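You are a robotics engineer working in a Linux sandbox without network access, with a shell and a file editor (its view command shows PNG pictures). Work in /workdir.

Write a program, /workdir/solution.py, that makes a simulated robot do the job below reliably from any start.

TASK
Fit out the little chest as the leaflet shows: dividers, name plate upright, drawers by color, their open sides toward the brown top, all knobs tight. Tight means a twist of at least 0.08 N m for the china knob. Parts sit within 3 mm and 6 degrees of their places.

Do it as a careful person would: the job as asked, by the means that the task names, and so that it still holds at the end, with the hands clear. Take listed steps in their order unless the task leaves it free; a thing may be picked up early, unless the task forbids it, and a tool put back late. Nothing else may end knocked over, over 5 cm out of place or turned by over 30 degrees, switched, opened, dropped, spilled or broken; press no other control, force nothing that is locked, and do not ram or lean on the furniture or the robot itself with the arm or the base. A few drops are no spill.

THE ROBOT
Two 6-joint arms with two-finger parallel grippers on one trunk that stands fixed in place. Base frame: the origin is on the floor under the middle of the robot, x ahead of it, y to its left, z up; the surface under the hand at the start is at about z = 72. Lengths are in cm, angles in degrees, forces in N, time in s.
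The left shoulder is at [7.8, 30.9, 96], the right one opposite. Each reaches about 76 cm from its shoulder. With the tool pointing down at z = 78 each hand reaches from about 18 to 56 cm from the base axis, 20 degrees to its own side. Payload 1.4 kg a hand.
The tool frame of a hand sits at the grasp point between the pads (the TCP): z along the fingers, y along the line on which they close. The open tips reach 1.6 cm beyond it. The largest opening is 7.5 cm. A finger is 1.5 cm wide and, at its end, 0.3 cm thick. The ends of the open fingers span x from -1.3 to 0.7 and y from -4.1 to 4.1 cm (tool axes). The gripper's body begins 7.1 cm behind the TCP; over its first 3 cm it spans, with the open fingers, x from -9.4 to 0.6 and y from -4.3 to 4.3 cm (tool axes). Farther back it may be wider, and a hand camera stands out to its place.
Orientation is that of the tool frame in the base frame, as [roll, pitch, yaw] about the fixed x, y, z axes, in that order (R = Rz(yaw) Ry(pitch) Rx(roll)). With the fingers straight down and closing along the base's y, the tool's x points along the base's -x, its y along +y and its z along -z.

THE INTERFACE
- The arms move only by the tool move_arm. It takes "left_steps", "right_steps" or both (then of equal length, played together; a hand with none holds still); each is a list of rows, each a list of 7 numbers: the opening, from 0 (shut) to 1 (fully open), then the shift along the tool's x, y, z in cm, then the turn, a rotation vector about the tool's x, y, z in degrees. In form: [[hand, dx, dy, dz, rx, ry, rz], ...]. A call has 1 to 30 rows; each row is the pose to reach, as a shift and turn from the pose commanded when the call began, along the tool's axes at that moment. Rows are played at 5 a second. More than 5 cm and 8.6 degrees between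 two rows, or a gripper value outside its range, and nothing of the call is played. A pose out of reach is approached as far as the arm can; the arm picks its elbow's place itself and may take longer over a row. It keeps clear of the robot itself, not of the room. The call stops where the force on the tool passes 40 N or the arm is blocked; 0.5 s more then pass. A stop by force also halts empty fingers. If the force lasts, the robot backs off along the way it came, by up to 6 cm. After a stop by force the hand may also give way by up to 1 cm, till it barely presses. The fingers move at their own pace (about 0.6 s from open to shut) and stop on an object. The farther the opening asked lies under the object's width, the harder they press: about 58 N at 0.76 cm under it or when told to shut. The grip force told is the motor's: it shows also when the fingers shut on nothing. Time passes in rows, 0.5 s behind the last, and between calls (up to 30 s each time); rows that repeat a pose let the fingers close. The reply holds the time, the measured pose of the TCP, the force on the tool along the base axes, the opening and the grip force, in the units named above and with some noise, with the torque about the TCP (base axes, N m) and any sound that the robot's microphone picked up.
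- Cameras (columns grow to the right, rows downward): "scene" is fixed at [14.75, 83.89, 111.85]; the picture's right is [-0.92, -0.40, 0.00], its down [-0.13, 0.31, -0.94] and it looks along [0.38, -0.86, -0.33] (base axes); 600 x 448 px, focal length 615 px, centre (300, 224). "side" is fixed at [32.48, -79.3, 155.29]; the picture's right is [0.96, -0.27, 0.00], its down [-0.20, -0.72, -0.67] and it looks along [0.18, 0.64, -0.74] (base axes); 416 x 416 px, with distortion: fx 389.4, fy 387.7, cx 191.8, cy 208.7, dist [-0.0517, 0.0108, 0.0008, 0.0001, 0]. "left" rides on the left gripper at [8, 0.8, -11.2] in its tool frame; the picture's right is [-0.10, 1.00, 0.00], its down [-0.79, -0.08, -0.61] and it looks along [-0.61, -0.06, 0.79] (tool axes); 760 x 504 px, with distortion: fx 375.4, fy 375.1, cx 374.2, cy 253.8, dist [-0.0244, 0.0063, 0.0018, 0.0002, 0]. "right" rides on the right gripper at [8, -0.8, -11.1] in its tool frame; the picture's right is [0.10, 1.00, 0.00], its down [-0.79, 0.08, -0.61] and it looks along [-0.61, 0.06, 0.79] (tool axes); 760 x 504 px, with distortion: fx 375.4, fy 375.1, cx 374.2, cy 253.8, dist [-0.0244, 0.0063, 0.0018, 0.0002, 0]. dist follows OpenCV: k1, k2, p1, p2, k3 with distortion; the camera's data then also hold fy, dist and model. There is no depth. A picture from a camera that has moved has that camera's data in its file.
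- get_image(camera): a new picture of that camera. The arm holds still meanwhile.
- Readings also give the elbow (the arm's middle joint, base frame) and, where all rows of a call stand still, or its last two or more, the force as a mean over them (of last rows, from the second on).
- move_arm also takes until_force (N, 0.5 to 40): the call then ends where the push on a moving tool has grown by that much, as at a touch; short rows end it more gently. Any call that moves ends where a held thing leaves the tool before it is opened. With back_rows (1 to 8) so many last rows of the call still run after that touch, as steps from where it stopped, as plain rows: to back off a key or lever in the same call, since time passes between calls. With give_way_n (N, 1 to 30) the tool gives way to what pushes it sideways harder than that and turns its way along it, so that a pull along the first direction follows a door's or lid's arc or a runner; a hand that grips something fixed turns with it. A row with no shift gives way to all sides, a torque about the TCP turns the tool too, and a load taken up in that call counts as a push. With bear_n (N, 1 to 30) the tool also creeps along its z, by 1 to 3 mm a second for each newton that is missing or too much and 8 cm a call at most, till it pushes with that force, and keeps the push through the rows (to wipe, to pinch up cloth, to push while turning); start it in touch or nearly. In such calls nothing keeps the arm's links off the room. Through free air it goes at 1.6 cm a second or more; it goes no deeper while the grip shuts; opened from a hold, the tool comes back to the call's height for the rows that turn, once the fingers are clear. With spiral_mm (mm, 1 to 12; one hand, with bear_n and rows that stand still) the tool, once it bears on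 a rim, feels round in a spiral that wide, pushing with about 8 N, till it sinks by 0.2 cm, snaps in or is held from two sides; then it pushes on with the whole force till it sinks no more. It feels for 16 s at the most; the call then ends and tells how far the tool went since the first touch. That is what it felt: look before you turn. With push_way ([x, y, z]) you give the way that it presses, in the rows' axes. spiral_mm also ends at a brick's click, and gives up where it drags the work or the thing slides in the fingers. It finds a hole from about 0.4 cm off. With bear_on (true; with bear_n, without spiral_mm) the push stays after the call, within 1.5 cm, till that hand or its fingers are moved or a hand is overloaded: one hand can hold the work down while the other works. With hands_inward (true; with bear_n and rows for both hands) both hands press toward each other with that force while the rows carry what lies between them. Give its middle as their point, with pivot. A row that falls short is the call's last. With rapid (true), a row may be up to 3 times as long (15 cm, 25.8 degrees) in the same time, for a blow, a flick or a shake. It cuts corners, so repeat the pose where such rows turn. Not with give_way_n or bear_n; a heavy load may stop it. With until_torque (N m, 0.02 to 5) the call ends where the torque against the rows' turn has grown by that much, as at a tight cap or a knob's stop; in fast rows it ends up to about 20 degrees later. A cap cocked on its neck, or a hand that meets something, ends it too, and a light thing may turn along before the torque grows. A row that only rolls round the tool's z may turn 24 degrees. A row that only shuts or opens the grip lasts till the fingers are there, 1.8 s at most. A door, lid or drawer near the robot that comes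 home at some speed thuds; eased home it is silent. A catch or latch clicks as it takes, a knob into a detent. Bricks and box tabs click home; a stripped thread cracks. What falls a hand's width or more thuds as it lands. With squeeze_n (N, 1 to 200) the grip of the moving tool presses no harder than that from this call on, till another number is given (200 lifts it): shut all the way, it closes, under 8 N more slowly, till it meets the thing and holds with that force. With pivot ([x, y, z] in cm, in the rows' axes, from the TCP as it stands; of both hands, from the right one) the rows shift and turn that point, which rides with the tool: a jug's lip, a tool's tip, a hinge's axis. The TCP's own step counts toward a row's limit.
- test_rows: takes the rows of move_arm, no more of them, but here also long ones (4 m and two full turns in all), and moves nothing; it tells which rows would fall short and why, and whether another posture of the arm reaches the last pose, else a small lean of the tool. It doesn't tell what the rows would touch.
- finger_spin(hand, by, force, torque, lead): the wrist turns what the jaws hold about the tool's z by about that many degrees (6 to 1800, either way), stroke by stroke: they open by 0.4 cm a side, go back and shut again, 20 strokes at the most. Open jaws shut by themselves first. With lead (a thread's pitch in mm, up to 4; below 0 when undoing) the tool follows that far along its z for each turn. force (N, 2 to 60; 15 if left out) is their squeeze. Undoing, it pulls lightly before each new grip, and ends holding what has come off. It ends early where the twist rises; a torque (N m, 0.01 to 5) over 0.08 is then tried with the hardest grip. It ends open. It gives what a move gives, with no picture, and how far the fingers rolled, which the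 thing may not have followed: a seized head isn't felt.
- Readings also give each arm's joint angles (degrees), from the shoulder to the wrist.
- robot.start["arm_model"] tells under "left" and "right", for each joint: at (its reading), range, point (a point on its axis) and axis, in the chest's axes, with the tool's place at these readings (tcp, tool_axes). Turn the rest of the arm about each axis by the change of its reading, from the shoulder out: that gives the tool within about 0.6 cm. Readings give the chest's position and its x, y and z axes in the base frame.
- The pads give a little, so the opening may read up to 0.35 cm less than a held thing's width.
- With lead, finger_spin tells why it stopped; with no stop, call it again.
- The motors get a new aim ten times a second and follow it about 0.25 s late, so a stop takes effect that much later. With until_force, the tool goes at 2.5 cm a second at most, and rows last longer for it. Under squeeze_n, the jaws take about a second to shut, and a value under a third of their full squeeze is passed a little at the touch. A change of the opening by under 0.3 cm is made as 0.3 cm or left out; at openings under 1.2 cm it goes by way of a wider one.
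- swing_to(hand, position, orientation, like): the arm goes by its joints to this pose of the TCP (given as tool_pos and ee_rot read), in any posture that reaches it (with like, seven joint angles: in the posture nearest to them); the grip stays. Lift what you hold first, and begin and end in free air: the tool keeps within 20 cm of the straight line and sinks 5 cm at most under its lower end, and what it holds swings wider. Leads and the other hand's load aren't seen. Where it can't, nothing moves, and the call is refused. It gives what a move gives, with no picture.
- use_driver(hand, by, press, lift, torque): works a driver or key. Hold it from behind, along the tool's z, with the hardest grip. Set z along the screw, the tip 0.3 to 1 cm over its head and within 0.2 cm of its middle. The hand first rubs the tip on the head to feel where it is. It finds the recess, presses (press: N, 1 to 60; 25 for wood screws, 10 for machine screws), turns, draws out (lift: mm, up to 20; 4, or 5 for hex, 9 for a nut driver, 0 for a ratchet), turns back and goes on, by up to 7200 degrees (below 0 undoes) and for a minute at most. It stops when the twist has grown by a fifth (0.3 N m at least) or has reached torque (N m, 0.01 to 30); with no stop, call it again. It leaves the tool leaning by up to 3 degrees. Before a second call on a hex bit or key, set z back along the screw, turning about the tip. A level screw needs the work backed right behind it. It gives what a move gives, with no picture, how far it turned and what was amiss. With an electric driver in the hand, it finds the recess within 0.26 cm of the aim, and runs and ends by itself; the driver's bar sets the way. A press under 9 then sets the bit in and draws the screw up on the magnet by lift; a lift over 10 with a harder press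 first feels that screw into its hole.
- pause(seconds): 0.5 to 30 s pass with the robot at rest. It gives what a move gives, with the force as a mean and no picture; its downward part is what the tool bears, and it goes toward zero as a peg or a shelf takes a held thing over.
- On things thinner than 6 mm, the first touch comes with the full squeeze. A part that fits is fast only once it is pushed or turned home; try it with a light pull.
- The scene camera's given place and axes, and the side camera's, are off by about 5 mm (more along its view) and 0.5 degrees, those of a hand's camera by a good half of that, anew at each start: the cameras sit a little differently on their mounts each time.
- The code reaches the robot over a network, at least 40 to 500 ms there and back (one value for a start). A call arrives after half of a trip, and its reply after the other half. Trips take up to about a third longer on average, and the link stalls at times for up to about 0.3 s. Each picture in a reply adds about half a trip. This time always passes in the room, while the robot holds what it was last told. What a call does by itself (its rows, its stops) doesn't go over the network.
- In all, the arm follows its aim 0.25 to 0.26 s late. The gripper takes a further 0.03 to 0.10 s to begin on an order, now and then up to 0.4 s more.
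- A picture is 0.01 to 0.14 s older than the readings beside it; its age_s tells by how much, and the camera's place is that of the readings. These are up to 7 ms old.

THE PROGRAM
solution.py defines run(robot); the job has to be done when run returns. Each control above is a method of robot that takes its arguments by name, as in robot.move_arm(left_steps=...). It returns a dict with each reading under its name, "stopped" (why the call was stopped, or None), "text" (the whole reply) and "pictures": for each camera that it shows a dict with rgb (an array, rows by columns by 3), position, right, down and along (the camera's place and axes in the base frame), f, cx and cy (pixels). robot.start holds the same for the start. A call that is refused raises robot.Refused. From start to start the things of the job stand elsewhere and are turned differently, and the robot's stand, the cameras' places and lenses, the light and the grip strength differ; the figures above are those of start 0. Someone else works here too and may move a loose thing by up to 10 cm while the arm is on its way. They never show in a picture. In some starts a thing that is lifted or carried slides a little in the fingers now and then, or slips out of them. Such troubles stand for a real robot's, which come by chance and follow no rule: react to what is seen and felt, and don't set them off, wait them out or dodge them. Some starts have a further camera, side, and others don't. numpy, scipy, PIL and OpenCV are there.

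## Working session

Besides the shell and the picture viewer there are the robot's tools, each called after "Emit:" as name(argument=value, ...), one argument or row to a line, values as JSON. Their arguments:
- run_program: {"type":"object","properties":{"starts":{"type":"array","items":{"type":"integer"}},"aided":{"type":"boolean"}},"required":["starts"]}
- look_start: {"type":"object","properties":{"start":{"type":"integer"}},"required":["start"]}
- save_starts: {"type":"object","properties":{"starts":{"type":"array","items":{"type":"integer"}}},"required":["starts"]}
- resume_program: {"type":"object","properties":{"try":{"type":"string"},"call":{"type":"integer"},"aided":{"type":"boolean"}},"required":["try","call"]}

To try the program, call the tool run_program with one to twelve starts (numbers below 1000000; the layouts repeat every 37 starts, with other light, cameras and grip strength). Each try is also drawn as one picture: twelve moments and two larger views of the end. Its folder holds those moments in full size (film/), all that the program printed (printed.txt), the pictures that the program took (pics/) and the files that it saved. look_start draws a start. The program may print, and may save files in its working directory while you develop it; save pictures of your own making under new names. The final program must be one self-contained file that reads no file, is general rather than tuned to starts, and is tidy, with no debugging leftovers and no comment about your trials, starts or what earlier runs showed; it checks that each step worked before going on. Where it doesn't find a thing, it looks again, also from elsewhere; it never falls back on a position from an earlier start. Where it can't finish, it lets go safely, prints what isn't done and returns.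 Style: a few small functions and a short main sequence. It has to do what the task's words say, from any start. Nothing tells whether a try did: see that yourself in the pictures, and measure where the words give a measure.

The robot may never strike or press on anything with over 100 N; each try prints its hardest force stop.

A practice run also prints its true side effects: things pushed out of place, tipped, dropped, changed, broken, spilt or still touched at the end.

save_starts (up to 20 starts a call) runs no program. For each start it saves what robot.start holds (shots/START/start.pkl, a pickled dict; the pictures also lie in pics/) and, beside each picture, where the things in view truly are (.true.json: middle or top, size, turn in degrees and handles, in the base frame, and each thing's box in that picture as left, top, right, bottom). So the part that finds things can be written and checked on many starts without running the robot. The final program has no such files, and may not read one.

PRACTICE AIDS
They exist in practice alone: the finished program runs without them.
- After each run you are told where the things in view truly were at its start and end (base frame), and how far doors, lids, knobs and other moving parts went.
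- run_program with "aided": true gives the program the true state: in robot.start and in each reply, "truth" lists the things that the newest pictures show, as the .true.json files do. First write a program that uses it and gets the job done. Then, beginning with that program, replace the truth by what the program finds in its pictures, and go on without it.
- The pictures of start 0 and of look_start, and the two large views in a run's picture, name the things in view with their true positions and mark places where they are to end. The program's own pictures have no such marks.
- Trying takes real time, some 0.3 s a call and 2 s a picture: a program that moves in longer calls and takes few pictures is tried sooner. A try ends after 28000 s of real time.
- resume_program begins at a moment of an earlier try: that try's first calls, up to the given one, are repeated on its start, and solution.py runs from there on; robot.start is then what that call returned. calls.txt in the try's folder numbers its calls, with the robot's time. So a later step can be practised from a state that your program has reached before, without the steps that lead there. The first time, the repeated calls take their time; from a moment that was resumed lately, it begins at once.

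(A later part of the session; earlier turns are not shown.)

```bash
cd /workdir && cat dev_log.py; cat src/50_calibrate*; cat build.py ed.py show.py mkstate.py
```

```text
# development wrapper: logging only
import pickle,time,traceback
np.set_printoptions(precision=2,suppress=True,linewidth=220)
DEV={'n':0,'t':0,'truth':None,'bench':None,'cps':[]}
LOG=[]
import builtins
LOGF=open('log.txt','w')
def say(*a): builtins.print('%d/%ds'%(DEV['n'],DEV['t']),*a,flush=True,file=LOGF)
def print(*a): say('!!',*a); builtins.print('%ds'%DEV['t'],' '.join(map(str,a))[:70])
def tw(p): t=to_twist(p); return np.r_[t[:3],t[3:]/DEG]
class Rec:
    def __init__(s,robot): s.r=robot; s.start=robot.start; s.Refused=robot.Refused; s.last=robot.start
    def __getattr__(s,n):
        def f(**k):
            try: s.last=getattr(s.r,n)(**k)
            except s.Refused as e: say('REFUSED',n,e); raise
            DEV['n']+=1; DEV['t']=s.last.get('time',DEV['t']) or DEV['t']
            if s.last.get('stopped'): say('  stop:',s.last['stopped'][:110])
            for l in s.last.get('text','').split('\n'):
                if 'sound' in l or 'heard' in l: say('  ',l[:100])
            return s.last
        return f
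_look=Arm.look
def look(a,masked=True):
    v=_look(a,masked); p=a.robot.last['pictures'][a.name]; v.n=len(LOG); DEV['truth']=a.robot.last.get('truth')
    b=DEV['bench']
    LOG.append(dict(call=DEV['n'],h=a.name,joints=a.joints,aim=a.aim,gap=a.gap,pic=dict(p,rgb=cv2.imencode('.jpg',p['rgb'],[1,95,cv2.IMWRITE_JPEG_SAMPLING_FACTOR,cv2.IMWRITE_JPEG_SAMPLING_FACTOR_444])[1]),masked=masked,truth=DEV['truth'],fits=[],parts=snapshot(b) if b else None)); return v
Arm.look=look
def snapshot(b): return [(p.kind.name,p.pose,p.seat,p.kind.shape.bounds[1,0]) for p in b.parts]
def note(v,shape,pose): LOG[v.n]['fits'].append(([k for k in 'CHEST LONG_DIVIDER SHORT_DIVIDER PLATE DRAWER FRONT KNOB'.split() if globals()[k] is shape][0],pose))
def tru(part):
    T=[t for t in DEV['truth'] or [] if part.kind.name.split()[0] in t['name']]
    if not T: return ''
    t=min(T,key=lambda t:norm(np.array(t['centre'])-part.middle)); return 'T%s y%d t%d'%(t['centre'],t['yaw'],t['tilt'])
def wrap(owner,name,after=None,before=None):
    d=globals() if owner is None else None
    f=d[name] if d else getattr(owner,name)
    def g(*a,**k):
        s=before(*a,**k) if before else None
        r=f(*a,**k)
        if after: after(r,s,*a,**k)
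        return r
    if d: d[name]=g
    else: setattr(owner,name,g)
def pdesc(p): return '%s %s l%d y%d'%(p.kind.name,p.middle.round(1),lean_of(p.pose)/DEG,yaw_of(p.pose)/DEG)
def mdesc(m,kind):
    g=m.grip.pose; return '%s w%.1f slant%d lean%d roll%d room%d -> %s %s l%d'%(m.arm.name,m.grip.width,round(np.arccos(np.clip(-g[2,2],-1,1))/DEG),round(to_twist(invert(m.part@g)@m.tool)[3]/DEG),m.arm.solve(m.tool)[5]/DEG,m.arm.room(m.tool)/DEG,'SEAT' if m.final else 'stand',m.goal[:2,3].round(1),lean_of(m.goal)/DEG)
LAST={}
wrap(None,'recognize',lambda r,s,*a,**k: LAST.__setitem__('rec',r))
wrap(None,'direction_vote',lambda r,s,kind,pose,views,*a: (say(' close q%.2f vote %.1f pics'%(LAST['rec'].quality,r),[v.n for v in views]),[note(v,kind.shape,pose) for v in views]))
wrap(None,'locate',lambda r,s,*a,**k: say('LOCATE',pdesc(r),tru(r)))
wrap(None,'search',None,lambda b,kind,near: (print('SEARCH',kind.name),_rc(b)))
wrap(None,'plan_move',lambda r,s,b,p,*a: say(' plan',mdesc(r,p.kind)))
wrap(None,'plan_drag',lambda r,s,b,*a: say('DRAG',b.chest.pose[:2,3],round(yaw_of(b.chest.pose)/DEG),r and mdesc(r,FRAME)+' yaw %d'%(yaw_of(r.goal)/DEG)))
wrap(None,'paint_match',lambda r,s,*a: LAST.__setitem__('pm',r))
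wrap(None,'sight_again',lambda r,s,b,p,v,rad: (note(v,p.kind.shape,p.pose),say('  sight #%d'%v.n,(p.pose-s)[:3,3],'paint %.2f'%LAST.get('pm',0))),lambda b,p,v,rad: p.pose)
wrap(None,'grasp',lambda r,s,b,p,m: say('  grasped',tw(invert(p.pose@invert(m.part)@m.tool)@m.arm.tool),'gap',m.arm.gap))
wrap(Hold,'fit',lambda r,s,*a: LAST.setdefault('hq',[]).append(round(r.quality,2)))
wrap(Hold,'see_from_side',lambda r,s,h: say('  SIDE #%d'%(len(LOG)-1),LAST.pop('hq'),tw(invert(s)@LAST['slid'])),lambda h: h.grasped)
wrap(Hold,'fit_slid',lambda r,s,h,v: (LAST.__setitem__('slid',invert(h.arm.tool)@r.pose),note(v,h.part.kind.shape,r.pose)))
wrap(Hold,'sink',lambda r,s,h,*a: say('   sink',r,tw(h.offset),tru(h.part)))
def _rc(b):
    DEV['troubles']=DEV.get('troubles',0)+1
    if DEV['troubles']>globals().get('MAXT',7) or DEV['t']>4800: raise SystemError('too many troubles')
wrap(None,'recover',None,_rc)
def _sp(r,s,h,v,*a): note(v,h.part.kind.shape,h.part.pose); LAST['inhand']='q%s %s'%(np.array(LAST.pop('hq')),tw(invert(PADS)@h.inner@h.move.grip.pose@PADS).round(1)); 
wrap(Hold,'see_part',_sp)
wrap(None,'pick_up',lambda r,s,*a: say('  held #%d'%(len(LOG)-1),LAST['inhand'],'gap',r.arm.gap))
wrap(None,'see_chest',lambda r,s,b,v: (note(v,CHEST,b.chest.pose),LAST.__setitem__('cq',r),LAST.__setitem__('mv',tw(invert(s)@b.chest.pose)[[0,1,5]].round(1))),lambda b,v: b.chest.pose)
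wrap(Hold,'look',lambda r,s,h,hovering=True: say('   #%d'%r.n,'off',tw(h.offset),'cq%.2f'%LAST['cq'],LAST['mv'],LAST['inhand'] if hovering else '',tru(h.part)))
wrap(None,'see_front',lambda r,s,h,v: (note(v,FRONT,r.pose),say('    front q%.2f'%r.quality,tw(invert(drawer_under(h.bench,h.seat).pose)@r.pose)[:3])))
wrap(None,'height_in_chest',lambda r,s,b,p,v: say('  HEIGHT #%d'%v.n,p.kind.name,r and round(r,2),tru(p)))
def _kn(b,t): return Part(KNOBS,t(np.eye(4))@invert(KNOBS.grips[0].pose))
wrap(None,'regrip',lambda r,s,b,a,t,q: say('    regrip #%d'%(len(LOG)-1),'cq%.2f'%LAST['cq'],LAST['mv'],(invert(_kn(b,t).pose)@a.tool@invert(KNOBS.grips[0].pose))[:3,3],'gap',a.gap,tru(_kn(b,t))))
wrap(None,'turn_knob',lambda r,s,a,*_: say('    stroke to %d tz %.2f F %s'%(a.joints[5]/DEG,a.reply[a.name+'_torque'][2],a.reply[a.name+'_force'])))
wrap(None,'press_home',None,lambda b,p: print('PRESS',p.kind.name))
wrap(Hold,'let_go',None,lambda h,*a: say('  let go tz %.2f'%h.arm.reply[h.arm.name+'_torque'][2],h.arm.reply[h.arm.name+'_force']))
def checkpoint(b,tag):
    DEV['bench']=b; DEV['cps'].append(dict(call=DEV['n'],tag=tag,parts=snapshot(b),boards=b.boards,arms={a.name:(a.errors,a.mount,a.read_mount,a.white,a.opening) for a in b.arms})); say('CP',len(DEV['cps'])-1,tag)
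wrap(None,'fit_part',None,lambda b,kind,*a: checkpoint(b,kind.name))
wrap(None,'take_stock',lambda b,*a: (checkpoint(b,'stock'),say('stock',len(b.parts))))
def restore(robot,cp):
    arms=[]
    for h in ('right','left'):
        a=Arm.__new__(Arm); a.robot=robot; a.name=h; a.side=1 if h=='left' else -1
        a.errors,a.mount,a.read_mount,a.white,a.opening=cp['arms'][h]; a.failed=[]
        a.take_reply(robot.pause(seconds=.5)); a.aim=a.joints; a.reset_aim(); arms.append(a)
    b=Bench(arms,cp['parts'][0][1],cp['boards']); K={k.name:k for k in KINDS}
    for n,pose,seat,half in cp['parts'][1:]:
        if seat is not None: seat=min((s for k,s in open_jobs(None)),key=lambda s:abs(s-seat).sum())
        b.parts.append(Part(K[n] if n in K else Kind('rails',(LONG if half>6 else SHORT).rails),pose,seat,seat is not None))
    return b
_run=run
def run(robot):
    robot=Rec(robot); t0=time.time()
    try:
        if 'STATE' in globals():
            b=restore(robot,STATE)
            [do_step(b,s) for s in STEPS[:globals().get('UPTO',9)] if open_jobs(b,[s])]; [park(a) for a in b.arms]
        else: _run(robot)
    except Exception as e: traceback.print_exc(file=LOGF); print(repr(e))
    finally:
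        b=DEV['bench']
        pickle.dump(dict(log=LOG,cps=DEV['cps'],arms={a.name:(a.errors,a.mount,a.read_mount) for a in b.arms} if b else None,white={a.name:a.white for a in b.arms} if b else None),open('data.pkl','wb'))
        print('END real %ds pics %d open %d'%(time.time()-t0,len(LOG),len(open_jobs(b))))
# ---------------------------------------------------------------- calibration

AHEAD = np.array([0, 15, 70, 95, 0, 0]) * DEG
SURVEY = [(22, 50, 97, 10, -12), (33, 50, 97, 10, -4), (46, 46, 96, 0, 10), (48, 22, 96, 0, 10),
          (36, 5, 97, -15, 2), (23, 18, 97, 0, -12), (34, 24, 97, 0, -5)]


def rest_pose(arm):
    return pointing_down(22, 48 * arm.side, 98)


def survey_poses(arm):
    return [pointing_down(x, y * arm.side, z, yaw * arm.side * DEG, pitch * DEG) for x, y, z, yaw, pitch in SURVEY]


def match_fingers(views, tool):
    """Fits the fingers' outlines in all views. Gives the worst quality and the tool's pose."""
    for reaches in ((8, 5, 3), (2,)):
        fits = []
        for view, fingers in views:
            fits.append(fit_shape(fingers, tool, view, [0.4, 0.4, 0.4, *[0.25 * DEG] * 3], reaches, anchor=np.eye(4)))
            tool = fits[-1].pose
    return min(fit.quality for fit in fits), tool


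def fit_mount(arm, pose):
    """Finds where the camera truly sits, from the fingers' outlines at two gaps. Tells whether they were clear."""
    arm.swing(pose)
    views = []
    for gap in (FULL_GAP, 3):
        arm.set_gap(gap)
        views.append((arm.look(masked=False), finger_shape(arm.gap)))
        views[-1][0].camera = arm.read_mount
    steps = np.linspace(-1, 1, 6)
    firsts = shift(*grid(steps, steps * 0.7, steps))
    quality, tool = max((match_fingers(views, first) for first in firsts), key=lambda found: found[0])
    arm.mount = invert(tool) @ arm.read_mount
    return quality > 0.8


def spot_chest(view, poses, radius):
    """The best fit of the chest near any of the poses."""
    scans = sorted((scan(CHEST, pose, view, radius) for pose in poses), key=lambda found: -found[0])
    firsts = [pose for _, pose in scans[:4]] + [scans[0][1] @ turn("z", np.pi)]
    return best_fit(CHEST, firsts, view, loose(3, 6), 30, reaches=(12, 8, 5, 3, 2))


def search_chest(views):
    """The chest's pose from the view that shows it best, or None."""
    x, y, yaw = grid([30, 42, 54], [-12, 0, 12, 24], np.arange(36) * 10 * DEG)
    fits = [spot_chest(view, standing(x, y, TABLE, yaw), 7) for view in views]
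    best = max(fits, key=lambda fit: fit.evidence * (fit.quality > 0.75))
    return best.pose if best.quality > 0.75 else None


def viewing_poses(arm, target, distance, yaws, pitches, tilts=(0,)):
    """Tool poses from which the camera sees the target clear of the fingers."""
    yaw, pitch, tilt = grid(yaws, pitches, tilts)
    sight = arm.mount[:3, 3] + distance * np.array([-np.sin(22 * DEG), 0, np.cos(22 * DEG)])
    return pointing_down(*target, yaw, pitch) @ turn("x", tilt) @ shift(*-sight)


def calibration_poses(arm, chest, count):
    """Views of the chest whose joint angles differ as much as they can, ordered by the wrist's roll."""
    middle = carry(chest, np.array([[0, 1.2, RIM]]))[0]
    poses = np.vstack([viewing_poses(arm, middle, distance, np.arange(-180, 180, 15) * DEG,
                                     np.array([-15, 0, 15, 30]) * DEG, np.array([-25, -12, 0, 12, 25]) * DEG)
                       for distance in (24, 32)])
    usable = (arm.room(poses) > 6 * DEG) & (poses[:, 2, 3] > 86) & (poses[:, 0, 3] > 24)
    usable &= (poses[:, 0, 3] < middle[0] + 3) & (poses[:, 1, 3] * arm.side > -18)
    poses = poses[usable & (arm.solve(poses)[:, 2] > 40 * DEG)]
    joints = arm.solve(poses) * [2, 2, 1, 2, 2, 1]
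    chosen = [int(joints[:, 5].argmin())]
    while len(chosen) < count:
        chosen.append(int(norm(joints[:, None] - joints[chosen]).min(1).argmax()))
    return poses[sorted(chosen, key=lambda index: joints[index, 5])]


def fit_errors(arms, sightings, chest):
    """Fits the arms' errors and the chest's place to sightings: (arm, joints, chest in the tool's axes).
    Gives the chest's pose."""
    def misfits(values):
        errors = dict(zip(arms, values[3:].reshape(len(arms), -1)))
        seen = np.array([true_pose(joints, arm.side, errors[arm]) @ local for arm, joints, local in sightings])
        return to_twist(invert(standing(*values[:2], TABLE, values[2])) @ seen) * [1, 1, 1, 15, 15, 15]

    def residuals(values):
        sizes = misfits(values) / 0.1
        sizes /= (1 + (sizes ** 2).sum(1, keepdims=True) / 25) ** 0.25
        errors = values[3:].reshape(len(arms), -1)
        ahead = [true_pose(AHEAD, arm.side, own) - forward(AHEAD, arm.side) for arm, own in zip(arms, errors)]
        return np.r_[sizes.ravel(), ((errors - USUAL_ERRORS) / ERROR_SPREAD).ravel(), np.ravel(ahead)[3::4] / 0.3]

    first = np.r_[chest[:2, 3], yaw_of(chest), np.concatenate([arm.errors for arm in arms])]
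    values = least_squares(residuals, first, x_scale=np.r_[1, 1, 0.05, np.tile(ERROR_SPREAD, len(arms))]).x
    for arm, errors in zip(arms, values[3:].reshape(len(arms), -1)):
        arm.errors = errors
    return standing(*values[:2], TABLE, values[2])


def survey(arm, poses):
    """Views from the poses, past the shut fingers."""
    arm.opening = 0.0
    views = []
    for pose in poses:
        arm.swing(pose)
        views.append(arm.look())
    return views


def calibrate(arms):
    """Fits the arms' errors to views of the chest. Gives the chest's pose and all views."""
    views, sightings = [], []
    for arm in arms:
        if not any(fit_mount(arm, pointing_down(x, y * arm.side, 91)) for x, y in ((38, 24), (44, 12), (32, 40))):
            print("The", arm.name, "camera's place is unsure.")
        views += survey(arm, survey_poses(arm))
        chest = search_chest(views[-4:])
        if chest is None:
            raise Trouble("the chest isn't in sight")
        for view in survey(arm, calibration_poses(arm, chest, 7)):
            fit = spot_chest(view, chest @ turn("z", np.arange(-12, 13, 4) * DEG), 8)
            views.append(view)
            if fit.quality > 0.75:
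                sightings.append((arm, view.joints, arm.mount @ invert(view.camera) @ fit.pose))
        arm.swing(rest_pose(arm))
        arm.white = table_color([view for view in views if view.arm is arm])
    chest = fit_errors(arms, sightings, chest)
    for view in views:
        view.camera = true_pose(view.joints, view.arm.side, view.arm.errors) @ view.arm.mount
        view.white = view.arm.white
    return chest, views


import glob,sys,os
def lib(): return ''.join(open(f).read() for f in sorted(glob.glob('/workdir/src/*.py')))
src=lib()
open('/workdir/lib.py','w').write(src)
extra=''.join(open(f).read()+'\n' for f in sys.argv[1:])
if extra or 'def run(' in src: open('/workdir/solution.py','w').write(src.rstrip()+'\n'+('\n\n'+extra if extra else ''))
def sub(path,a,b,n=1):
    path=path if '/' in path or '.' in path else __import__('glob').glob(f'/workdir/src/{path}_*.py')[0]
    s=open(path).read(); assert a in s,(path,a); open(path,'w').write(s.replace(a,b,n))
def cut(path,a,b,new=''):
    path=path if '/' in path or '.' in path else __import__('glob').glob(f'/workdir/src/{path}_*.py')[0]
    s=open(path).read(); i=s.index(a); j=s.index(b,i) if b else len(s); open(path,'w').write(s[:i]+new+s[j:])
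from dl import *
from mont import mont
import sys,lib
def show(run,idx,cols=3,scale=.8,box=None,dots=True):
    d=load(run); ims=[]
    for i in idx or range(len(d['log'])):
        e=d['log'][i]; v=view_of(d,e); s=max(scale,1); im=cv2.resize(v.raw[:,:,::-1],None,fx=s,fy=s,interpolation=cv2.INTER_CUBIC)
        for k,(n,pose) in enumerate(e['fits'] if dots else []):
            P,_=getattr(lib,n).edges(place(invert(pose),v.eye)); P=carry(pose,P); P=P[v.shows(P)]
            for q in (v.project(P)+.5)*s-.5: cv2.circle(im,tuple(q.round().astype(int)),int(s>1.4),[(0,255,0),(255,0,0),(0,0,255)][k%3],-1)
        im=np.ascontiguousarray(im[::-1,::-1])
        if box: im=im[int(box[1]*s):int(box[3]*s),int(box[0]*s):int(box[2]*s)].copy()
        cv2.putText(im,f"{i} c{e['call']}",(4,20),0,.7,(0,255,255),2); ims.append(im)
    mont(ims,cols=cols,scale=min(scale,1))
if __name__=='__main__':
    a=sys.argv; show(a[1],eval(a[2]) if len(a)>2 else None,*(eval(x) for x in a[3:]))
import pickle,sys,base64
cp=pickle.load(open(f'runs/{sys.argv[1]}/data.pkl','rb'))['cps'][int(sys.argv[2])]
open('state.py','w').write("import base64\nSTATE=pickle.loads(base64.b64decode(%r))\nUPTO=%s\n"%(base64.b64encode(pickle.dumps(cp)),(sys.argv+['9'])[3])); print(cp['call'],cp['tag'])
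```

```bash
cd /workdir && ls runs/032_start14; grep -n "CP \|!!" runs/032_start14/log.txt | cut -c1-150; awk '/CP .* knob/{f=1} f' runs/032_start14/log.txt | cut -c1-200 | head -120
```

```text
calls.txt
data.pkl
film
film.png
log.txt
pics
printed.txt
solution.py
1:70/114s CP 0 stock
8:86/171s CP 1 long divider
28:134/263s CP 2 short divider
44:174/336s CP 3 short divider
84:273/544s CP 4 name plate
106:333/654s CP 5 red drawer
119:365/707s CP 6 yellow drawer
125:405/772s !! yellow drawer: it can't be made out
126:409/779s CP 7 green drawer
139:441/831s CP 8 pink drawer
168:526/972s CP 9 teal drawer
181:558/1022s CP 10 grey drawer
194:590/1073s CP 11 yellow drawer
207:623/1128s CP 12 knob
224:673/1218s !! knob: stopped in row 10 (right hand): the force on the tool passed its limit at 40 N (the readings are from after the stop); the comm
226:684/1237s CP 13 knob
274:796/1531s CP 14 knob
330:935/1869s CP 15 knob
366:1000/1999s !! knob: it doesn't go in
368:1014/2026s CP 16 knob
404:1075/2145s !! knob: it doesn't go in
406:1088/2171s CP 17 knob
442:1150/2295s !! knob: it doesn't go in
444:1163/2319s CP 18 knob
480:1223/2439s !! knob: it doesn't go in
482:1236/2463s CP 19 knob
518:1297/2583s !! knob: it doesn't go in
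520:1310/2606s CP 20 knob
556:1370/2728s !! knob: it doesn't go in
592:1370/2728s !! SystemError('too many troubles')
593:1370/2728s !! END real 3557s pics 380 open 4
623/1128s CP 12 knob
631/1138s  close q0.70 vote inf pics [182, 183]
631/1138s LOCATE knob [37.3 -3.1 73. ] l178 y80 T[37.6, -2.7, 73.2] y104 t180
631/1138s  plan right w2.3 slant138 lean0 roll-20 room39 -> stand [ 36.5 -14.5] l100
636/1154s   sight #184 [0.36 0.67 0.07] paint 0.91
638/1155s   sight #185 [-0.09 -0.34  0.14] paint 0.67
640/1161s   grasped [ 0.06 -0.   -0.1   0.05  0.19  0.11] gap 2.2
643/1164s   held #186 q[0.75] [-0.1  0.   0.1  0.1  0.5 -0. ] gap 2.2
647/1173s   let go tz 0.01 [-1.4, -1.4, 1.1]
657/1188s  close q0.97 vote inf pics [188, 189]
657/1188s LOCATE knob [ 36.2 -15.6  74.1] l69 y96 T[36.1, -15.2, 74.0] y-135 t70
657/1188s  plan right w2.3 slant42 lean0 roll85 room32 -> stand [36.5 -4. ] l0
662/1199s   sight #190 [0.1  0.08 0.02] paint 1.00
664/1200s   sight #191 [-0.04  0.18  0.09] paint 1.00
666/1206s   grasped [-0.06 -0.02  0.   -0.07 -0.12  0.05] gap 2.15
669/1209s   held #192 q[0.78] [-0.1  0.  -0.  -0.3  0.3  0.1] gap 2.15
673/1218s   stop: stopped in row 10 (right hand): the force on the tool passed its limit at 40 N (the readings are from after th
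673/1218s !! knob: stopped in row 10 (right hand): the force on the tool passed its limit at 40 N (the readings are from after the stop); the commanded pose is now the measured one
679/1231s   stop: stopped in row 9 (right hand): the force on the tool passed its limit at 40 N (the readings are from after the
684/1237s CP 13 knob
691/1246s  close q0.79 vote inf pics [195, 196]
691/1246s LOCATE knob [42.6 -2.5 73.4] l0 y0 T[42.6, -2.6, 73.2] y-144 t0
691/1246s  plan left w2.3 slant11 lean0 roll52 room20 -> SEAT [37.8  9.9] l0
696/1259s   sight #197 [-0.21 -0.32  0.01] paint 0.94
698/1260s   sight #198 [-0.11 -0.08  0.09] paint 0.91
700/1266s   grasped [ 0.13 -0.1   0.03  0.22  0.09 -0.15] gap 2.2
703/1269s   held #199 q[0.73] [-0.1  0.   0.   0.1 -0.  -0. ] gap 2.2
708/1278s     front q0.81 [ 0.08 -0.    0.02]
708/1278s    #200 off [-0.67 -0.02  3.21 -0.65  0.66 -0.82] cq0.96 [0.2 0.2 0.2] q[0.82] [-0.1 -0.  -0.  -0.1 -0.2  0. ] T[37.6, 9.3, 82.6] y23 t0
710/1283s     front q0.71 [ 0.08 -0.02  0.03]
710/1283s    #201 off [ 0.07  0.03  2.52  0.29 -0.41  0.19] cq0.96 [-0.1 -0.1 -0.2] q[0.85] [-0.  -0.  -0.1 -0.1 -0.5  0. ] T[37.9, 10.0, 81.8] y24 t1
713/1294s    #202 off [-0.11  0.08  0.96 -0.26  0.23 -0.41] cq0.91 [0.1 0.  0.2]  T[37.8, 9.8, 80.3] y24 t0
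715/1298s    #203 off [ 0.08 -0.01  2.55  0.13 -0.14  0.41] cq0.95 [-0.  -0.  -0.1]  T[37.9, 10.0, 81.9] y24 t1
715/1298s   HEIGHT #203 yellow drawer 0.11 T[38.0, 10.0, 76.0] y0 t1
718/1300s     front q0.72 [ 0.1  -0.04  0.04]
718/1300s    #204 off [ 0.09 -0.06  2.53 -0.15 -0.22  0.4 ] cq0.94 [-0.1 -0.  -0.1] q[0.86] [-0.  -0.  -0.1  0.  -0.6  0. ] T[38.0, 9.9, 81.8] y24 t0
720/1306s     front q0.74 [ 0.1  -0.04  0.03]
720/1306s    #205 off [ 0.02  0.06  2.54  0.18 -0.18 -0.01] cq0.96 [0.1 0.  0.1] q[0.83] [-0.  -0.  -0.1  0.  -0.7  0. ] T[37.9, 9.9, 81.8] y24 t1
723/1317s    #206 off [ 0.03  0.05  0.69 -0.62 -0.09 -0.23] cq0.93 [-0.  -0.   0.1]  T[37.9, 9.9, 80.0] y24 t1
725/1320s    #207 off [-0.01  0.01  2.49  0.32 -0.12  0.01] cq0.96 [-0.1  0.  -0.2]  T[37.9, 9.9, 81.8] y24 t1
725/1320s   HEIGHT #207 yellow drawer 1.92 T[37.9, 9.9, 77.8] y0 t1
727/1331s     stroke to 105 tz 0.10 F [-5.5, 3.3, 3.6]
727/1331s   let go tz 0.10 [-5.5, 3.3, 3.6]
733/1344s     regrip #208 cq0.94 [0.  0.1 0.3] [ 0.03 -0.04 -0.11] gap 2.17 T[37.9, 9.9, 79.9] y170 t1
734/1351s     stroke to 105 tz 0.10 F [-3.1, 1.2, 0.3]
739/1363s     regrip #209 cq0.95 [ 0.  -0.  -0.1] [ 0.11  0.02 -0.09] gap 2.2 T[37.9, 10.0, 79.9] y-42 t1
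740/1370s     stroke to 105 tz 0.03 F [-3.3, 2.2, 1.5]
745/1382s     regrip #210 cq0.94 [-0.  0.  0.] [-0.06  0.03 -0.08] gap 2.2 T[37.9, 10.0, 79.8] y106 t1
746/1389s     stroke to 105 tz 0.11 F [-0.6, -1.8, 0.2]
751/1400s     regrip #211 cq0.95 [ 0.  0. -0.] [ 0.02  0.03 -0.08] gap 2.17 T[37.9, 10.0, 79.7] y-106 t1
752/1408s     stroke to 105 tz 0.09 F [-1.5, 1.0, 0.2]
757/1420s     regrip #212 cq0.93 [-0. -0.  0.] [-0.01  0.03 -0.11] gap 2.2 T[37.9, 10.0, 79.7] y41 t1
758/1426s     stroke to 105 tz 0.08 F [-3.8, 2.9, 1.6]
763/1438s     regrip #213 cq0.93 [ 0.  -0.  -0.1] [-0.01 -0.01 -0.13] gap 2.2 T[37.9, 9.9, 79.6] y-171 t1
764/1445s     stroke to 105 tz 0.10 F [-3.8, 1.1, 0.1]
769/1456s     regrip #214 cq0.94 [-0.  0. -0.] [-0.    0.06 -0.23] gap 2.2 T[37.9, 9.9, 79.6] y-23 t1
770/1464s     stroke to 105 tz 0.08 F [-4.4, 2.2, 0.7]
775/1475s     regrip #215 cq0.93 [0. 0. 0.] [-0.03 -0.01  0.01] gap 2.17 T[37.9, 9.9, 79.5] y125 t1
776/1483s     stroke to 105 tz 0.09 F [-4.3, 1.8, 1.1]
781/1494s     regrip #216 cq0.93 [ 0.  -0.   0.1] [-0.06  0.05 -0.18] gap 2.2 T[37.9, 9.9, 79.4] y-87 t1
782/1502s     stroke to 105 tz 0.07 F [-1.7, 0.0, -0.6]
787/1513s     regrip #217 cq0.93 [ 0.  -0.  -0.1] [ 0.02  0.04 -0.2 ] gap 2.2 T[37.9, 9.9, 79.4] y61 t1
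788/1518s   stop: stopped in row 8 (left hand): the torque grew by the amount asked; the commanded pose is now the measured one
788/1518s     stroke to -58 tz -0.05 F [0.2, 0.4, 0.7]
793/1527s     regrip #218 cq0.91 [-0.   0.  -0.1] [-0.09  0.06 -0.04] gap 2.17 T[37.9, 9.9, 79.4] y25 t1
794/1528s   stop: stopped in row 3 (left hand): the torque grew by the amount asked; the commanded pose is now the measured one
794/1528s     stroke to -102 tz -0.01 F [-0.4, -0.3, 0.4]
796/1531s CP 14 knob
804/1541s  close q0.79 vote inf pics [219, 220]
804/1541s LOCATE knob [50.5 -3.1 73.4] l0 y0 T[50.5, -3.0, 73.2] y-2 t0
804/1541s  plan right w2.3 slant15 lean0 roll98 room18 -> stand [36.5 -4. ] l0
810/1558s   sight #221 [-0.    0.16  0.04] paint 1.00
812/1559s   sight #222 [-0.02  0.06  0.05] paint 1.00
814/1565s   grasped [-0.05 -0.03 -0.15  0.12  0.01  0.01] gap 2.15
817/1568s   held #223 q[0.77] [-0.1  0.   0.  -0.  -0.3  0. ] gap 2.15
821/1576s   let go tz 0.00 [1.0, 0.8, 0.2]
830/1588s  close q0.71 vote inf pics [225, 226]
830/1588s LOCATE knob [36.6 -4.1 73.4] l0 y0 T[36.5, -4.0, 73.2] y17 t0
830/1588s  plan left w2.3 slant11 lean0 roll46 room27 -> SEAT [43.8 10. ] l0
835/1599s   sight #227 [-0.25 -0.12  0.05] paint 0.96
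837/1601s   sight #228 [-0.15 -0.1   0.08] paint 0.89
839/1607s   grasped [ 0.21 -0.11  0.01  0.2   0.16 -0.06] gap 2.2
842/1610s   held #229 q[0.67] [-0.2 -0.  -0.   0.2 -0.1 -0. ] gap 2.2
847/1618s     front q0.98 [ 0.   -0.06  0.09]
847/1618s    #230 off [-0.26 -0.19  3.24 -0.02  0.62 -0.41] cq0.83 [0.  0.  0.1] q[0.78] [-0.3 -0.   0.  -0.2  0.   0. ] T[43.8, 9.5, 82.7] y-168 t0
849/1624s     front q0.97 [ 0.02 -0.08  0.08]
849/1624s    #231 off [ 0.05 -0.12  2.53 -0.08  0.    0.24] cq0.82 [-0.1 -0.1 -0.2] q[0.67] [-0.3  0.  -0.  -0.1  0.1  0. ] T[43.8, 9.8, 82.0] y-168 t1
852/1635s    #232 off [-0.01 -0.09  0.85 -0.63  0.13 -0.02] cq0.88 [-0. -0. -0.]  T[43.7, 9.7, 80.3] y-168 t1
854/1638s    #233 off [-0.01 -0.02  2.59 -0.   -0.    0.11] cq0.82 [0. 0. 0.]  T[43.7, 9.7, 82.0] y-168 t1
854/1638s   HEIGHT #233 green drawer 0.18 T[43.8, 9.9, 76.0] y0 t1
857/1641s     front q0.86 [ 0.05 -0.1   0.08]
857/1641s    #234 off [ 0.    0.01  2.55  0.06 -0.16  0.13] cq0.81 [0. 0. 0.] q[0.66] [-0.3 -0.  -0.  -0.1  0.   0. ] T[43.7, 9.7, 82.0] y-168 t1
859/1646s     front q0.85 [ 0.05 -0.1   0.09]
859/1646s    #235 off [ 0.14  0.2   2.38  0.36  0.05 -0.02] cq0.82 [-0.  -0.1 -0.1] q[0.63] [-0.3 -0.   0.  -0.1  0.1  0. ] T[43.5, 9.9, 81.9] y-168 t1
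862/1657s    #236 off [ 0.15 -0.02  0.5  -0.26 -0.17  0.05] cq0.89 [-0.  -0.1 -0. ]  T[43.7, 9.8, 80.0] y-168 t1
864/1660s    #237 off [ 0.12  0.    2.53  0.16 -0.35  0.16] cq0.79 [-0.  0.  0.]  T[43.7, 9.8, 82.0] y-168 t1
864/1660s   HEIGHT #237 green drawer 2.21 T[43.8, 9.9, 78.0] y0 t1
866/1672s     stroke to 105 tz 0.09 F [-2.0, 0.4, 1.6]
866/1672s   let go tz 0.09 [-2.0, 0.4, 1.6]
872/1685s     regrip #238 cq0.83 [0.1 0.1 0.2] [ 0.07  0.01 -0.13] gap 2.2 T[43.7, 9.9, 79.9] y-20 t1
873/1692s     stroke to 105 tz 0.09 F [-5.1, 1.5, 0.4]
878/1704s     regrip #239 cq0.83 [-0.   0.1  0. ] [-0.09  0.16 -0.07] gap 2.17 T[43.7, 10.0, 79.9] y129 t0
879/1711s     stroke to 105 tz 0.09 F [-2.7, -0.2, -0.7]
884/1723s     regrip #240 cq0.81 [0.  0.  0.1] [-0.01  0.03 -0.03] gap 2.17 T[43.7, 10.0, 79.8] y-83 t0
885/1729s     stroke to 105 tz 0.13 F [-6.5, 3.5, -0.3]
890/1741s     regrip #241 cq0.84 [-0.  0. -0.] [-0.1   0.06 -0.18] gap 2.17 T[43.7, 10.0, 79.8] y65 t0
891/1748s     stroke to 105 tz 0.11 F [-6.0, 3.0, 0.1]
896/1760s     regrip #242 cq0.82 [ 0. -0.  0.] [-0.03  0.13 -0.26] gap 2.2 T[43.7, 10.0, 79.7] y-145 t1
897/1767s     stroke to 105 tz 0.11 F [-6.6, 2.8, 0.1]
902/1778s     regrip #243 cq0.83 [ 0. -0.  0.] [-0.03 -0.   -0.11] gap 2.17 T[43.7, 10.0, 79.7] y3 t0
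903/1785s     stroke to 105 tz 0.09 F [-4.0, 2.1, 0.2]
908/1796s     regrip #244 cq0.81 [ 0. -0. -0.] [-0.05  0.03 -0.05] gap 2.2 T[43.7, 10.0, 79.6] y150 t0
909/1804s     stroke to 105 tz 0.06 F [-7.6, 2.3, 1.4]
914/1816s     regrip #245 cq0.82 [-0. -0.  0.] [-0.14  0.11 -0.19] gap 2.17 T[43.7, 10.0, 79.5] y-62 t0
915/1823s     stroke to 105 tz 0.09 F [-6.4, 2.8, 0.5]
920/1834s     regrip #246 cq0.81 [ 0.  0. -0.] [-0.07 -0.02 -0.02] gap 2.2 T[43.7, 10.0, 79.5] y87 t0
921/1841s     stroke to 105 tz 0.08 F [-7.6, 1.9, 0.3]
926/1852s     regrip #247 cq0.85 [ 0.  0. -0.] [ 0.03  0.   -0.17] gap 2.2 T[43.7, 10.0, 79.4] y-124 t0
927/1856s   stop: stopped in row 8 (left hand): the torque grew by the amount asked; the commanded pose is now the measured one
927/1856s     stroke to -59 tz -0.01 F [-1.2, 1.2, 0.2]
```

```bash
cd /workdir && sed -n 330,445p runs/032_start14/log.txt | grep -v "front q" | cut -c1-190; cat runs/032_start14/printed.txt | tail -50 | cut -c1-200
```

```text
935/1869s CP 15 knob
944/1882s  close q0.77 vote inf pics [249, 250]
944/1882s LOCATE knob [ 40.3 -11.   74.3] l0 y0 T[45.1, -13.3, 74.1] y-155 t0
944/1882s  plan right w2.3 slant11 lean0 roll24 room39 -> SEAT [32.  5.] l0
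950/1891s   sight #251 [ 0.18 -0.19  0.09] paint 0.99
952/1893s   sight #252 [-0.03  0.03  0.05] paint 0.98
954/1899s   grasped [ 0.04  0.09 -0.14 -0.14  0.   -0.17] gap 2.2
957/1902s   held #253 q[0.68] [-0.2  0.   0.2  0.1  0.4 -0. ] gap 2.2
962/1910s    #254 off [-0.66 -0.19  3.08 -0.75  1.26 -0.73] cq0.77 [-0.4  0.2  0.2] q[0.6] [-0.2  0.   0.2  0.1  0.4 -0. ] T[37.8, 10.0, 79.4] y25 t1
964/1915s    #255 off [0.19 0.04 2.23 0.2  0.01 0.2 ] cq0.72 [ 0.1 -0.1 -0.1] q[0.57] [-0.2  0.   0.2  0.1  0.4 -0. ] T[37.8, 10.0, 79.4] y25 t1
967/1926s    #256 off [-0.04 -0.16  0.9  -0.71 -0.22 -0.29] cq0.84 [-0.   0.1 -0. ]  T[37.8, 10.0, 79.4] y25 t1
969/1930s    #257 off [-0.06  0.11  2.55 -0.23  0.36 -0.11] cq0.77 [-0.1 -0.   0.1]  T[37.8, 10.0, 79.4] y25 t1
969/1930s   HEIGHT #257 pink drawer 0.23 T[32.0, 5.0, 76.0] y0 t0
972/1933s    #258 off [-0.03  0.    2.56 -0.13  0.51 -0.05] cq0.78 [ 0.  -0.1 -0.2] q[0.64] [-0.1  0.   0.2 -0.2  0.7  0. ] T[37.8, 10.0, 79.4] y25 t1
974/1938s    #259 off [0.02 0.09 2.47 0.05 0.13 0.05] cq0.74 [0.1 0.1 0. ] q[0.63] [-0.1  0.   0.1 -0.2  0.8  0. ] T[37.8, 10.0, 79.4] y25 t1
977/1949s    #260 off [-0.05 -0.15  0.86 -1.2   0.03 -0.23] cq0.81 [0.1 0.  0.1]  T[37.8, 10.0, 79.4] y25 t1
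979/1952s    #261 off [-0.2  -0.16  2.82 -0.29  0.25  0.03] cq0.76 [-0.2  0.   0. ]  T[37.8, 10.0, 79.4] y25 t1
979/1952s   HEIGHT #261 pink drawer 0.23 T[32.0, 5.0, 76.0] y0 t0
982/1955s    #262 off [-0.2  -0.21  2.67 -0.77  0.24  0.02] cq0.77 [ 0. -0. -0.] q[0.59] [-0.1  0.   0.1 -0.2  0.8  0. ] T[37.8, 10.0, 79.4] y25 t1
984/1960s    #263 off [-0.12  0.08  2.62  0.37 -0.09  0.17] cq0.77 [-0.1  0.  -0.1] q[0.62] [-0.1  0.   0.1 -0.3  0.7  0. ] T[37.8, 10.0, 79.4] y25 t1
987/1971s    #264 off [-0.16 -0.21  0.92 -1.02  0.31 -0.2 ] cq0.79 [0.1 0.1 0.1]  T[37.8, 10.0, 79.4] y25 t1
989/1975s    #265 off [-0.12 -0.26  2.66 -0.6   0.23  0.05] cq0.73 [-0. -0. -0.]  T[37.8, 10.0, 79.4] y25 t1
989/1975s   HEIGHT #265 pink drawer 0.25 T[32.0, 5.1, 76.0] y0 t1
992/1977s    #266 off [-0.07 -0.15  2.62 -0.5   0.07  0.05] cq0.74 [ 0.  -0.1 -0.1] q[0.64] [-0.1  0.   0.1 -0.2  0.6  0. ] T[37.8, 10.0, 79.4] y25 t1
994/1983s    #267 off [-0.02 -0.19  2.73 -0.59 -0.11  0.01] cq0.77 [ 0.  0. -0.] q[0.62] [-0.2  0.   0.2 -0.1  0.5  0. ] T[37.8, 10.0, 79.4] y25 t1
997/1994s    #268 off [-0.19 -0.12  0.84 -0.37  0.23 -0.15] cq0.82 [-0.   0.1  0.1]  T[37.8, 10.0, 79.4] y25 t1
999/1997s    #269 off [-0.05 -0.14  2.49 -0.27  0.2  -0.05] cq0.74 [ 0.  -0.1 -0.1]  T[37.8, 10.0, 79.4] y25 t1
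999/1997s   HEIGHT #269 pink drawer 0.24 T[32.0, 5.1, 76.0] y0 t1
1000/1999s !! knob: it doesn't go in
1007/2017s   let go tz 0.02 [1.6, 0.4, -0.4]
1014/2026s CP 16 knob
1021/2033s  close q0.74 vote inf pics [271, 272]
1021/2033s LOCATE knob [ 45.2 -13.4  74.3] l0 y-1 T[45.1, -13.3, 74.1] y-155 t0
1021/2033s  plan right w2.3 slant11 lean0 roll20 room34 -> SEAT [37.8  5. ] l0
1026/2039s   sight #273 [ 0.07 -0.05  0.06] paint 0.98
1028/2041s   sight #274 [ 0.01 -0.1   0.08] paint 0.99
1030/2047s   grasped [ 0.06 -0.   -0.03  0.05  0.13 -0.12] gap 2.15
1033/2050s   held #275 q[0.63] [-0.2  0.   0.1 -0.   0.4  0. ] gap 2.15
1037/2057s    #276 off [-0.7  -0.02  3.49 -0.69  0.51 -0.67] cq0.90 [-0.1  0.1  0.2] q[0.73] [-0.1  0.  -0.   0.1  0.6  0. ] T[38.5, 4.6, 82.8] y-3 t0
1039/2062s    #277 off [ 0.08  0.11  2.2   0.23 -0.07  0.16] cq0.87 [ 0.  -0.2 -0.1] q[0.73] [-0.1  0.  -0.   0.2  0.5 -0. ] T[37.8, 4.9, 81.6] y-2 t1
1042/2073s    #278 off [-0.05 -0.06  0.93 -0.4   0.18 -0.21] cq0.92 [0.  0.1 0.1]  T[38.0, 5.0, 80.3] y-3 t1
1044/2076s    #279 off [-0.02 -0.1   2.66 -0.36 -0.03 -0.  ] cq0.85 [-0.  -0.1 -0. ]  T[38.0, 5.0, 82.0] y-2 t1
1044/2076s   HEIGHT #279 teal drawer 0.16 T[37.9, 5.0, 76.0] y0 t1
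1047/2079s    #280 off [-0.04 -0.18  2.61 -0.39  0.15  0.03] cq0.84 [0. 0. 0.] q[0.75] [-0.1  0.  -0.  -0.   0.5  0. ] T[38.1, 5.1, 82.0] y-2 t1
1049/2084s    #281 off [ 0.19  0.05  2.19  0.33 -0.09  0.11] cq0.83 [ 0.1 -0.  -0.1] q[0.76] [-0.1  0.  -0.1 -0.1  0.6  0. ] T[37.8, 5.0, 81.5] y-2 t1
1052/2095s    #282 off [-0.09 -0.45  0.93 -1.29  0.07 -0.25] cq0.91 [ 0. -0.  0.]  T[38.3, 5.3, 80.3] y-3 t1
1054/2099s    #283 off [-0.11 -0.16  2.57 -0.35 -0.01  0.16] cq0.85 [-0.  0. -0.]  T[38.1, 5.1, 81.9] y-2 t1
1054/2099s   HEIGHT #283 teal drawer 0.19 T[37.9, 5.0, 76.0] y0 t1
1057/2101s    #284 off [-0.12 -0.22  2.64 -0.56  0.19  0.13] cq0.85 [-0.  0.  0.] q[0.7] [-0.1  0.  -0.   0.   0.7  0. ] T[38.2, 5.1, 82.0] y-2 t1
1059/2107s    #285 off [ 0.07 -0.15  2.79 -0.52 -0.08  0.03] cq0.86 [ 0.1 -0.  -0.1] q[0.73] [-0.1  0.  -0.  -0.   0.5  0. ] T[38.0, 5.1, 82.1] y-3 t1
1062/2118s    #286 off [-0.05 -0.33  0.96 -0.99 -0.05 -0.15] cq0.93 [-0.   0.   0.1]  T[38.2, 5.2, 80.3] y-3 t1
1064/2121s    #287 off [-0.14 -0.09  2.61 -0.47  0.28  0.09] cq0.86 [-0.  -0.1 -0.1]  T[38.1, 5.0, 81.9] y-3 t1
1064/2121s   HEIGHT #287 teal drawer 0.18 T[37.9, 5.0, 76.0] y0 t1
1067/2124s    #288 off [-0.09 -0.04  2.58 -0.37  0.44  0.06] cq0.87 [-0.1  0.   0.1] q[0.69] [-0.1  0.  -0.  -0.1  0.7  0. ] T[38.1, 5.0, 81.9] y-3 t1
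1069/2129s    #289 off [ 0.03 -0.11  2.77 -0.23 -0.11  0.1 ] cq0.86 [ 0.1 -0.  -0. ] q[0.75] [-0.1  0.  -0.   0.   0.6  0. ] T[38.0, 5.1, 82.1] y-3 t1
1072/2140s    #290 off [-0.17 -0.2   0.92 -0.93  0.09 -0.05] cq0.92 [-0.1  0.1  0. ]  T[38.2, 5.0, 80.3] y-3 t1
1074/2143s    #291 off [-0.19 -0.23  2.8  -0.58  0.23 -0.08] cq0.85 [-0.   0.   0.1]  T[38.3, 5.1, 82.2] y-3 t1
1074/2143s   HEIGHT #291 teal drawer 0.17 T[37.9, 5.0, 76.0] y0 t1
1075/2145s !! knob: it doesn't go in
1081/2162s   let go tz 0.00 [-0.9, -0.3, -0.5]
1088/2171s CP 17 knob
1095/2179s  close q0.68 vote inf pics [293, 294]
1095/2179s LOCATE knob [ 36.3 -10.9  74.3] l0 y1 T[36.3, -10.8, 74.1] y-154 t0
1095/2179s  plan left w2.3 slant11 lean0 roll-59 room14 -> SEAT [43.6  5.1] l0
1101/2192s   sight #295 [ 0.04 -0.15  0.05] paint 0.99
1103/2193s   sight #296 [0.09 0.1  0.06] paint 0.98
1105/2200s   grasped [ 0.15 -0.04 -0.08  0.08  0.33 -0.03] gap 2.15
1108/2202s   held #297 q[0.9] [-0.  -0.   0.1  0.1  0.3 -0. ] gap 2.15
1112/2207s    #298 off [-0.26 -0.11  3.47 -0.61  0.22 -0.61] cq0.96 [ 0.3 -0.1 -0.1] q[0.75] [ 0.  -0.   0.   0.2 -0.3 -0. ] T[43.7, 4.5, 82.9] y-87 t1
1114/2212s    #299 off [ 0.26 -0.03  2.51  0.03  0.04  0.21] cq0.95 [-0.1 -0.1 -0.1] q[0.76] [-0.  -0.   0.1  0.2 -0.2  0. ] T[43.9, 4.9, 81.9] y-86 t0
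1117/2223s    #300 off [ 0.01 -0.1   0.72 -0.21 -0.3  -0.25] cq0.91 [-0.1 -0.1 -0. ]  T[43.7, 4.6, 80.3] y-87 t1
1119/2227s    #301 off [-0.19  0.06  2.74 -0.33  0.32 -0.17] cq0.95 [0.1 0.1 0. ]  T[43.6, 4.6, 82.2] y-87 t0
1119/2227s   HEIGHT #301 grey drawer 0.15 T[43.8, 4.9, 76.0] y0 t0
1122/2229s    #302 off [-0.15  0.05  2.71  0.04  0.39 -0.13] cq0.95 [0.  0.1 0.1] q[0.72] [-0.  -0.   0.1 -0.2 -0.1  0. ] T[43.6, 4.6, 82.2] y-87 t0
1124/2235s    #303 off [ 0.   -0.    2.5  -0.38 -0.49  0.06] cq0.96 [-0.  0. -0.] q[0.7] [-0.  -0.   0.1  0.1 -0.5  0. ] T[43.7, 4.7, 81.9] y-87 t1
1127/2246s    #304 off [-0.05 -0.13  0.69 -0.13 -0.34 -0.16] cq0.93 [-0.1 -0.1 -0.1]  T[43.7, 4.6, 80.3] y-87 t1
1129/2249s    #305 off [-0.28 -0.14  2.97 -0.71  0.36 -0.23] cq0.96 [0.1 0.1 0.2]  T[43.8, 4.4, 82.4] y-87 t1
1129/2249s   HEIGHT #305 grey drawer 0.15 T[43.8, 4.9, 76.0] y0 t0
1132/2252s    #306 off [-0.31 -0.1   2.99 -0.84  0.22 -0.14] cq0.96 [-0.  0.  0.] q[0.73] [ 0.  -0.   0.   0.3 -0.6 -0. ] T[43.7, 4.4, 82.4] y-87 t1
1134/2257s    #307 off [ 0.07  0.    2.64 -0.18  0.08 -0.03] cq0.96 [ 0.  -0.1 -0. ] q[0.78] [ 0.  -0.   0.1  0.2 -0.5 -0. ] T[43.8, 4.8, 82.1] y-87 t0
1137/2268s    #308 off [ 0.03 -0.16  0.72 -0.22 -0.31 -0.16] cq0.93 [-0.1 -0.1 -0.1]  T[43.8, 4.6, 80.3] y-87 t0
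1139/2271s    #309 off [-0.18  0.    2.85 -0.26  0.39 -0.04] cq0.95 [0.1 0.1 0.1]  T[43.7, 4.6, 82.3] y-87 t0
1139/2271s   HEIGHT #309 grey drawer 0.15 T[43.8, 4.8, 76.0] y0 t0
1142/2274s    #310 off [-0.09  0.1   2.86 -0.    0.19 -0.04] cq0.96 [-0.  0. -0.] q[0.78] [ 0.  -0.   0.   0.1 -0.5  0. ] T[43.7, 4.7, 82.3] y-87 t0
1144/2279s    #311 off [-0.18  0.    2.58  0.05  0.02 -0.13] cq0.95 [0.1 0.1 0.2] q[0.72] [-0.  -0.   0.1  0.  -0.4  0. ] T[43.7, 4.5, 82.0] y-87 t0
1147/2290s    #312 off [ 0.05  0.07  0.73  0.34 -0.12 -0.08] cq0.92 [-0.1 -0.1 -0.2]  T[43.6, 4.7, 80.3] y-87 t0
1149/2294s    #313 off [-0.09  0.15  2.69 -0.04  0.34  0.05] cq0.96 [0. 0. 0.]  T[43.6, 4.7, 82.1] y-87 t0
1149/2294s   HEIGHT #313 grey drawer 0.15 T[43.8, 4.8, 76.0] y0 t0
1150/2295s !! knob: it doesn't go in
1157/2311s   let go tz -0.01 [-2.0, 0.9, 0.1]
1163/2319s CP 18 knob
1170/2328s  close q0.86 vote inf pics [315, 316]
772s yellow drawer: it can't be made out
1218s knob: stopped in row 10 (right hand): the force on the tool passed its
1999s knob: it doesn't go in
2145s knob: it doesn't go in
2295s knob: it doesn't go in
2439s knob: it doesn't go in
2583s knob: it doesn't go in
2728s knob: it doesn't go in
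2728s SystemError('too many troubles')
2728s END real 3557s pics 380 open 4
```

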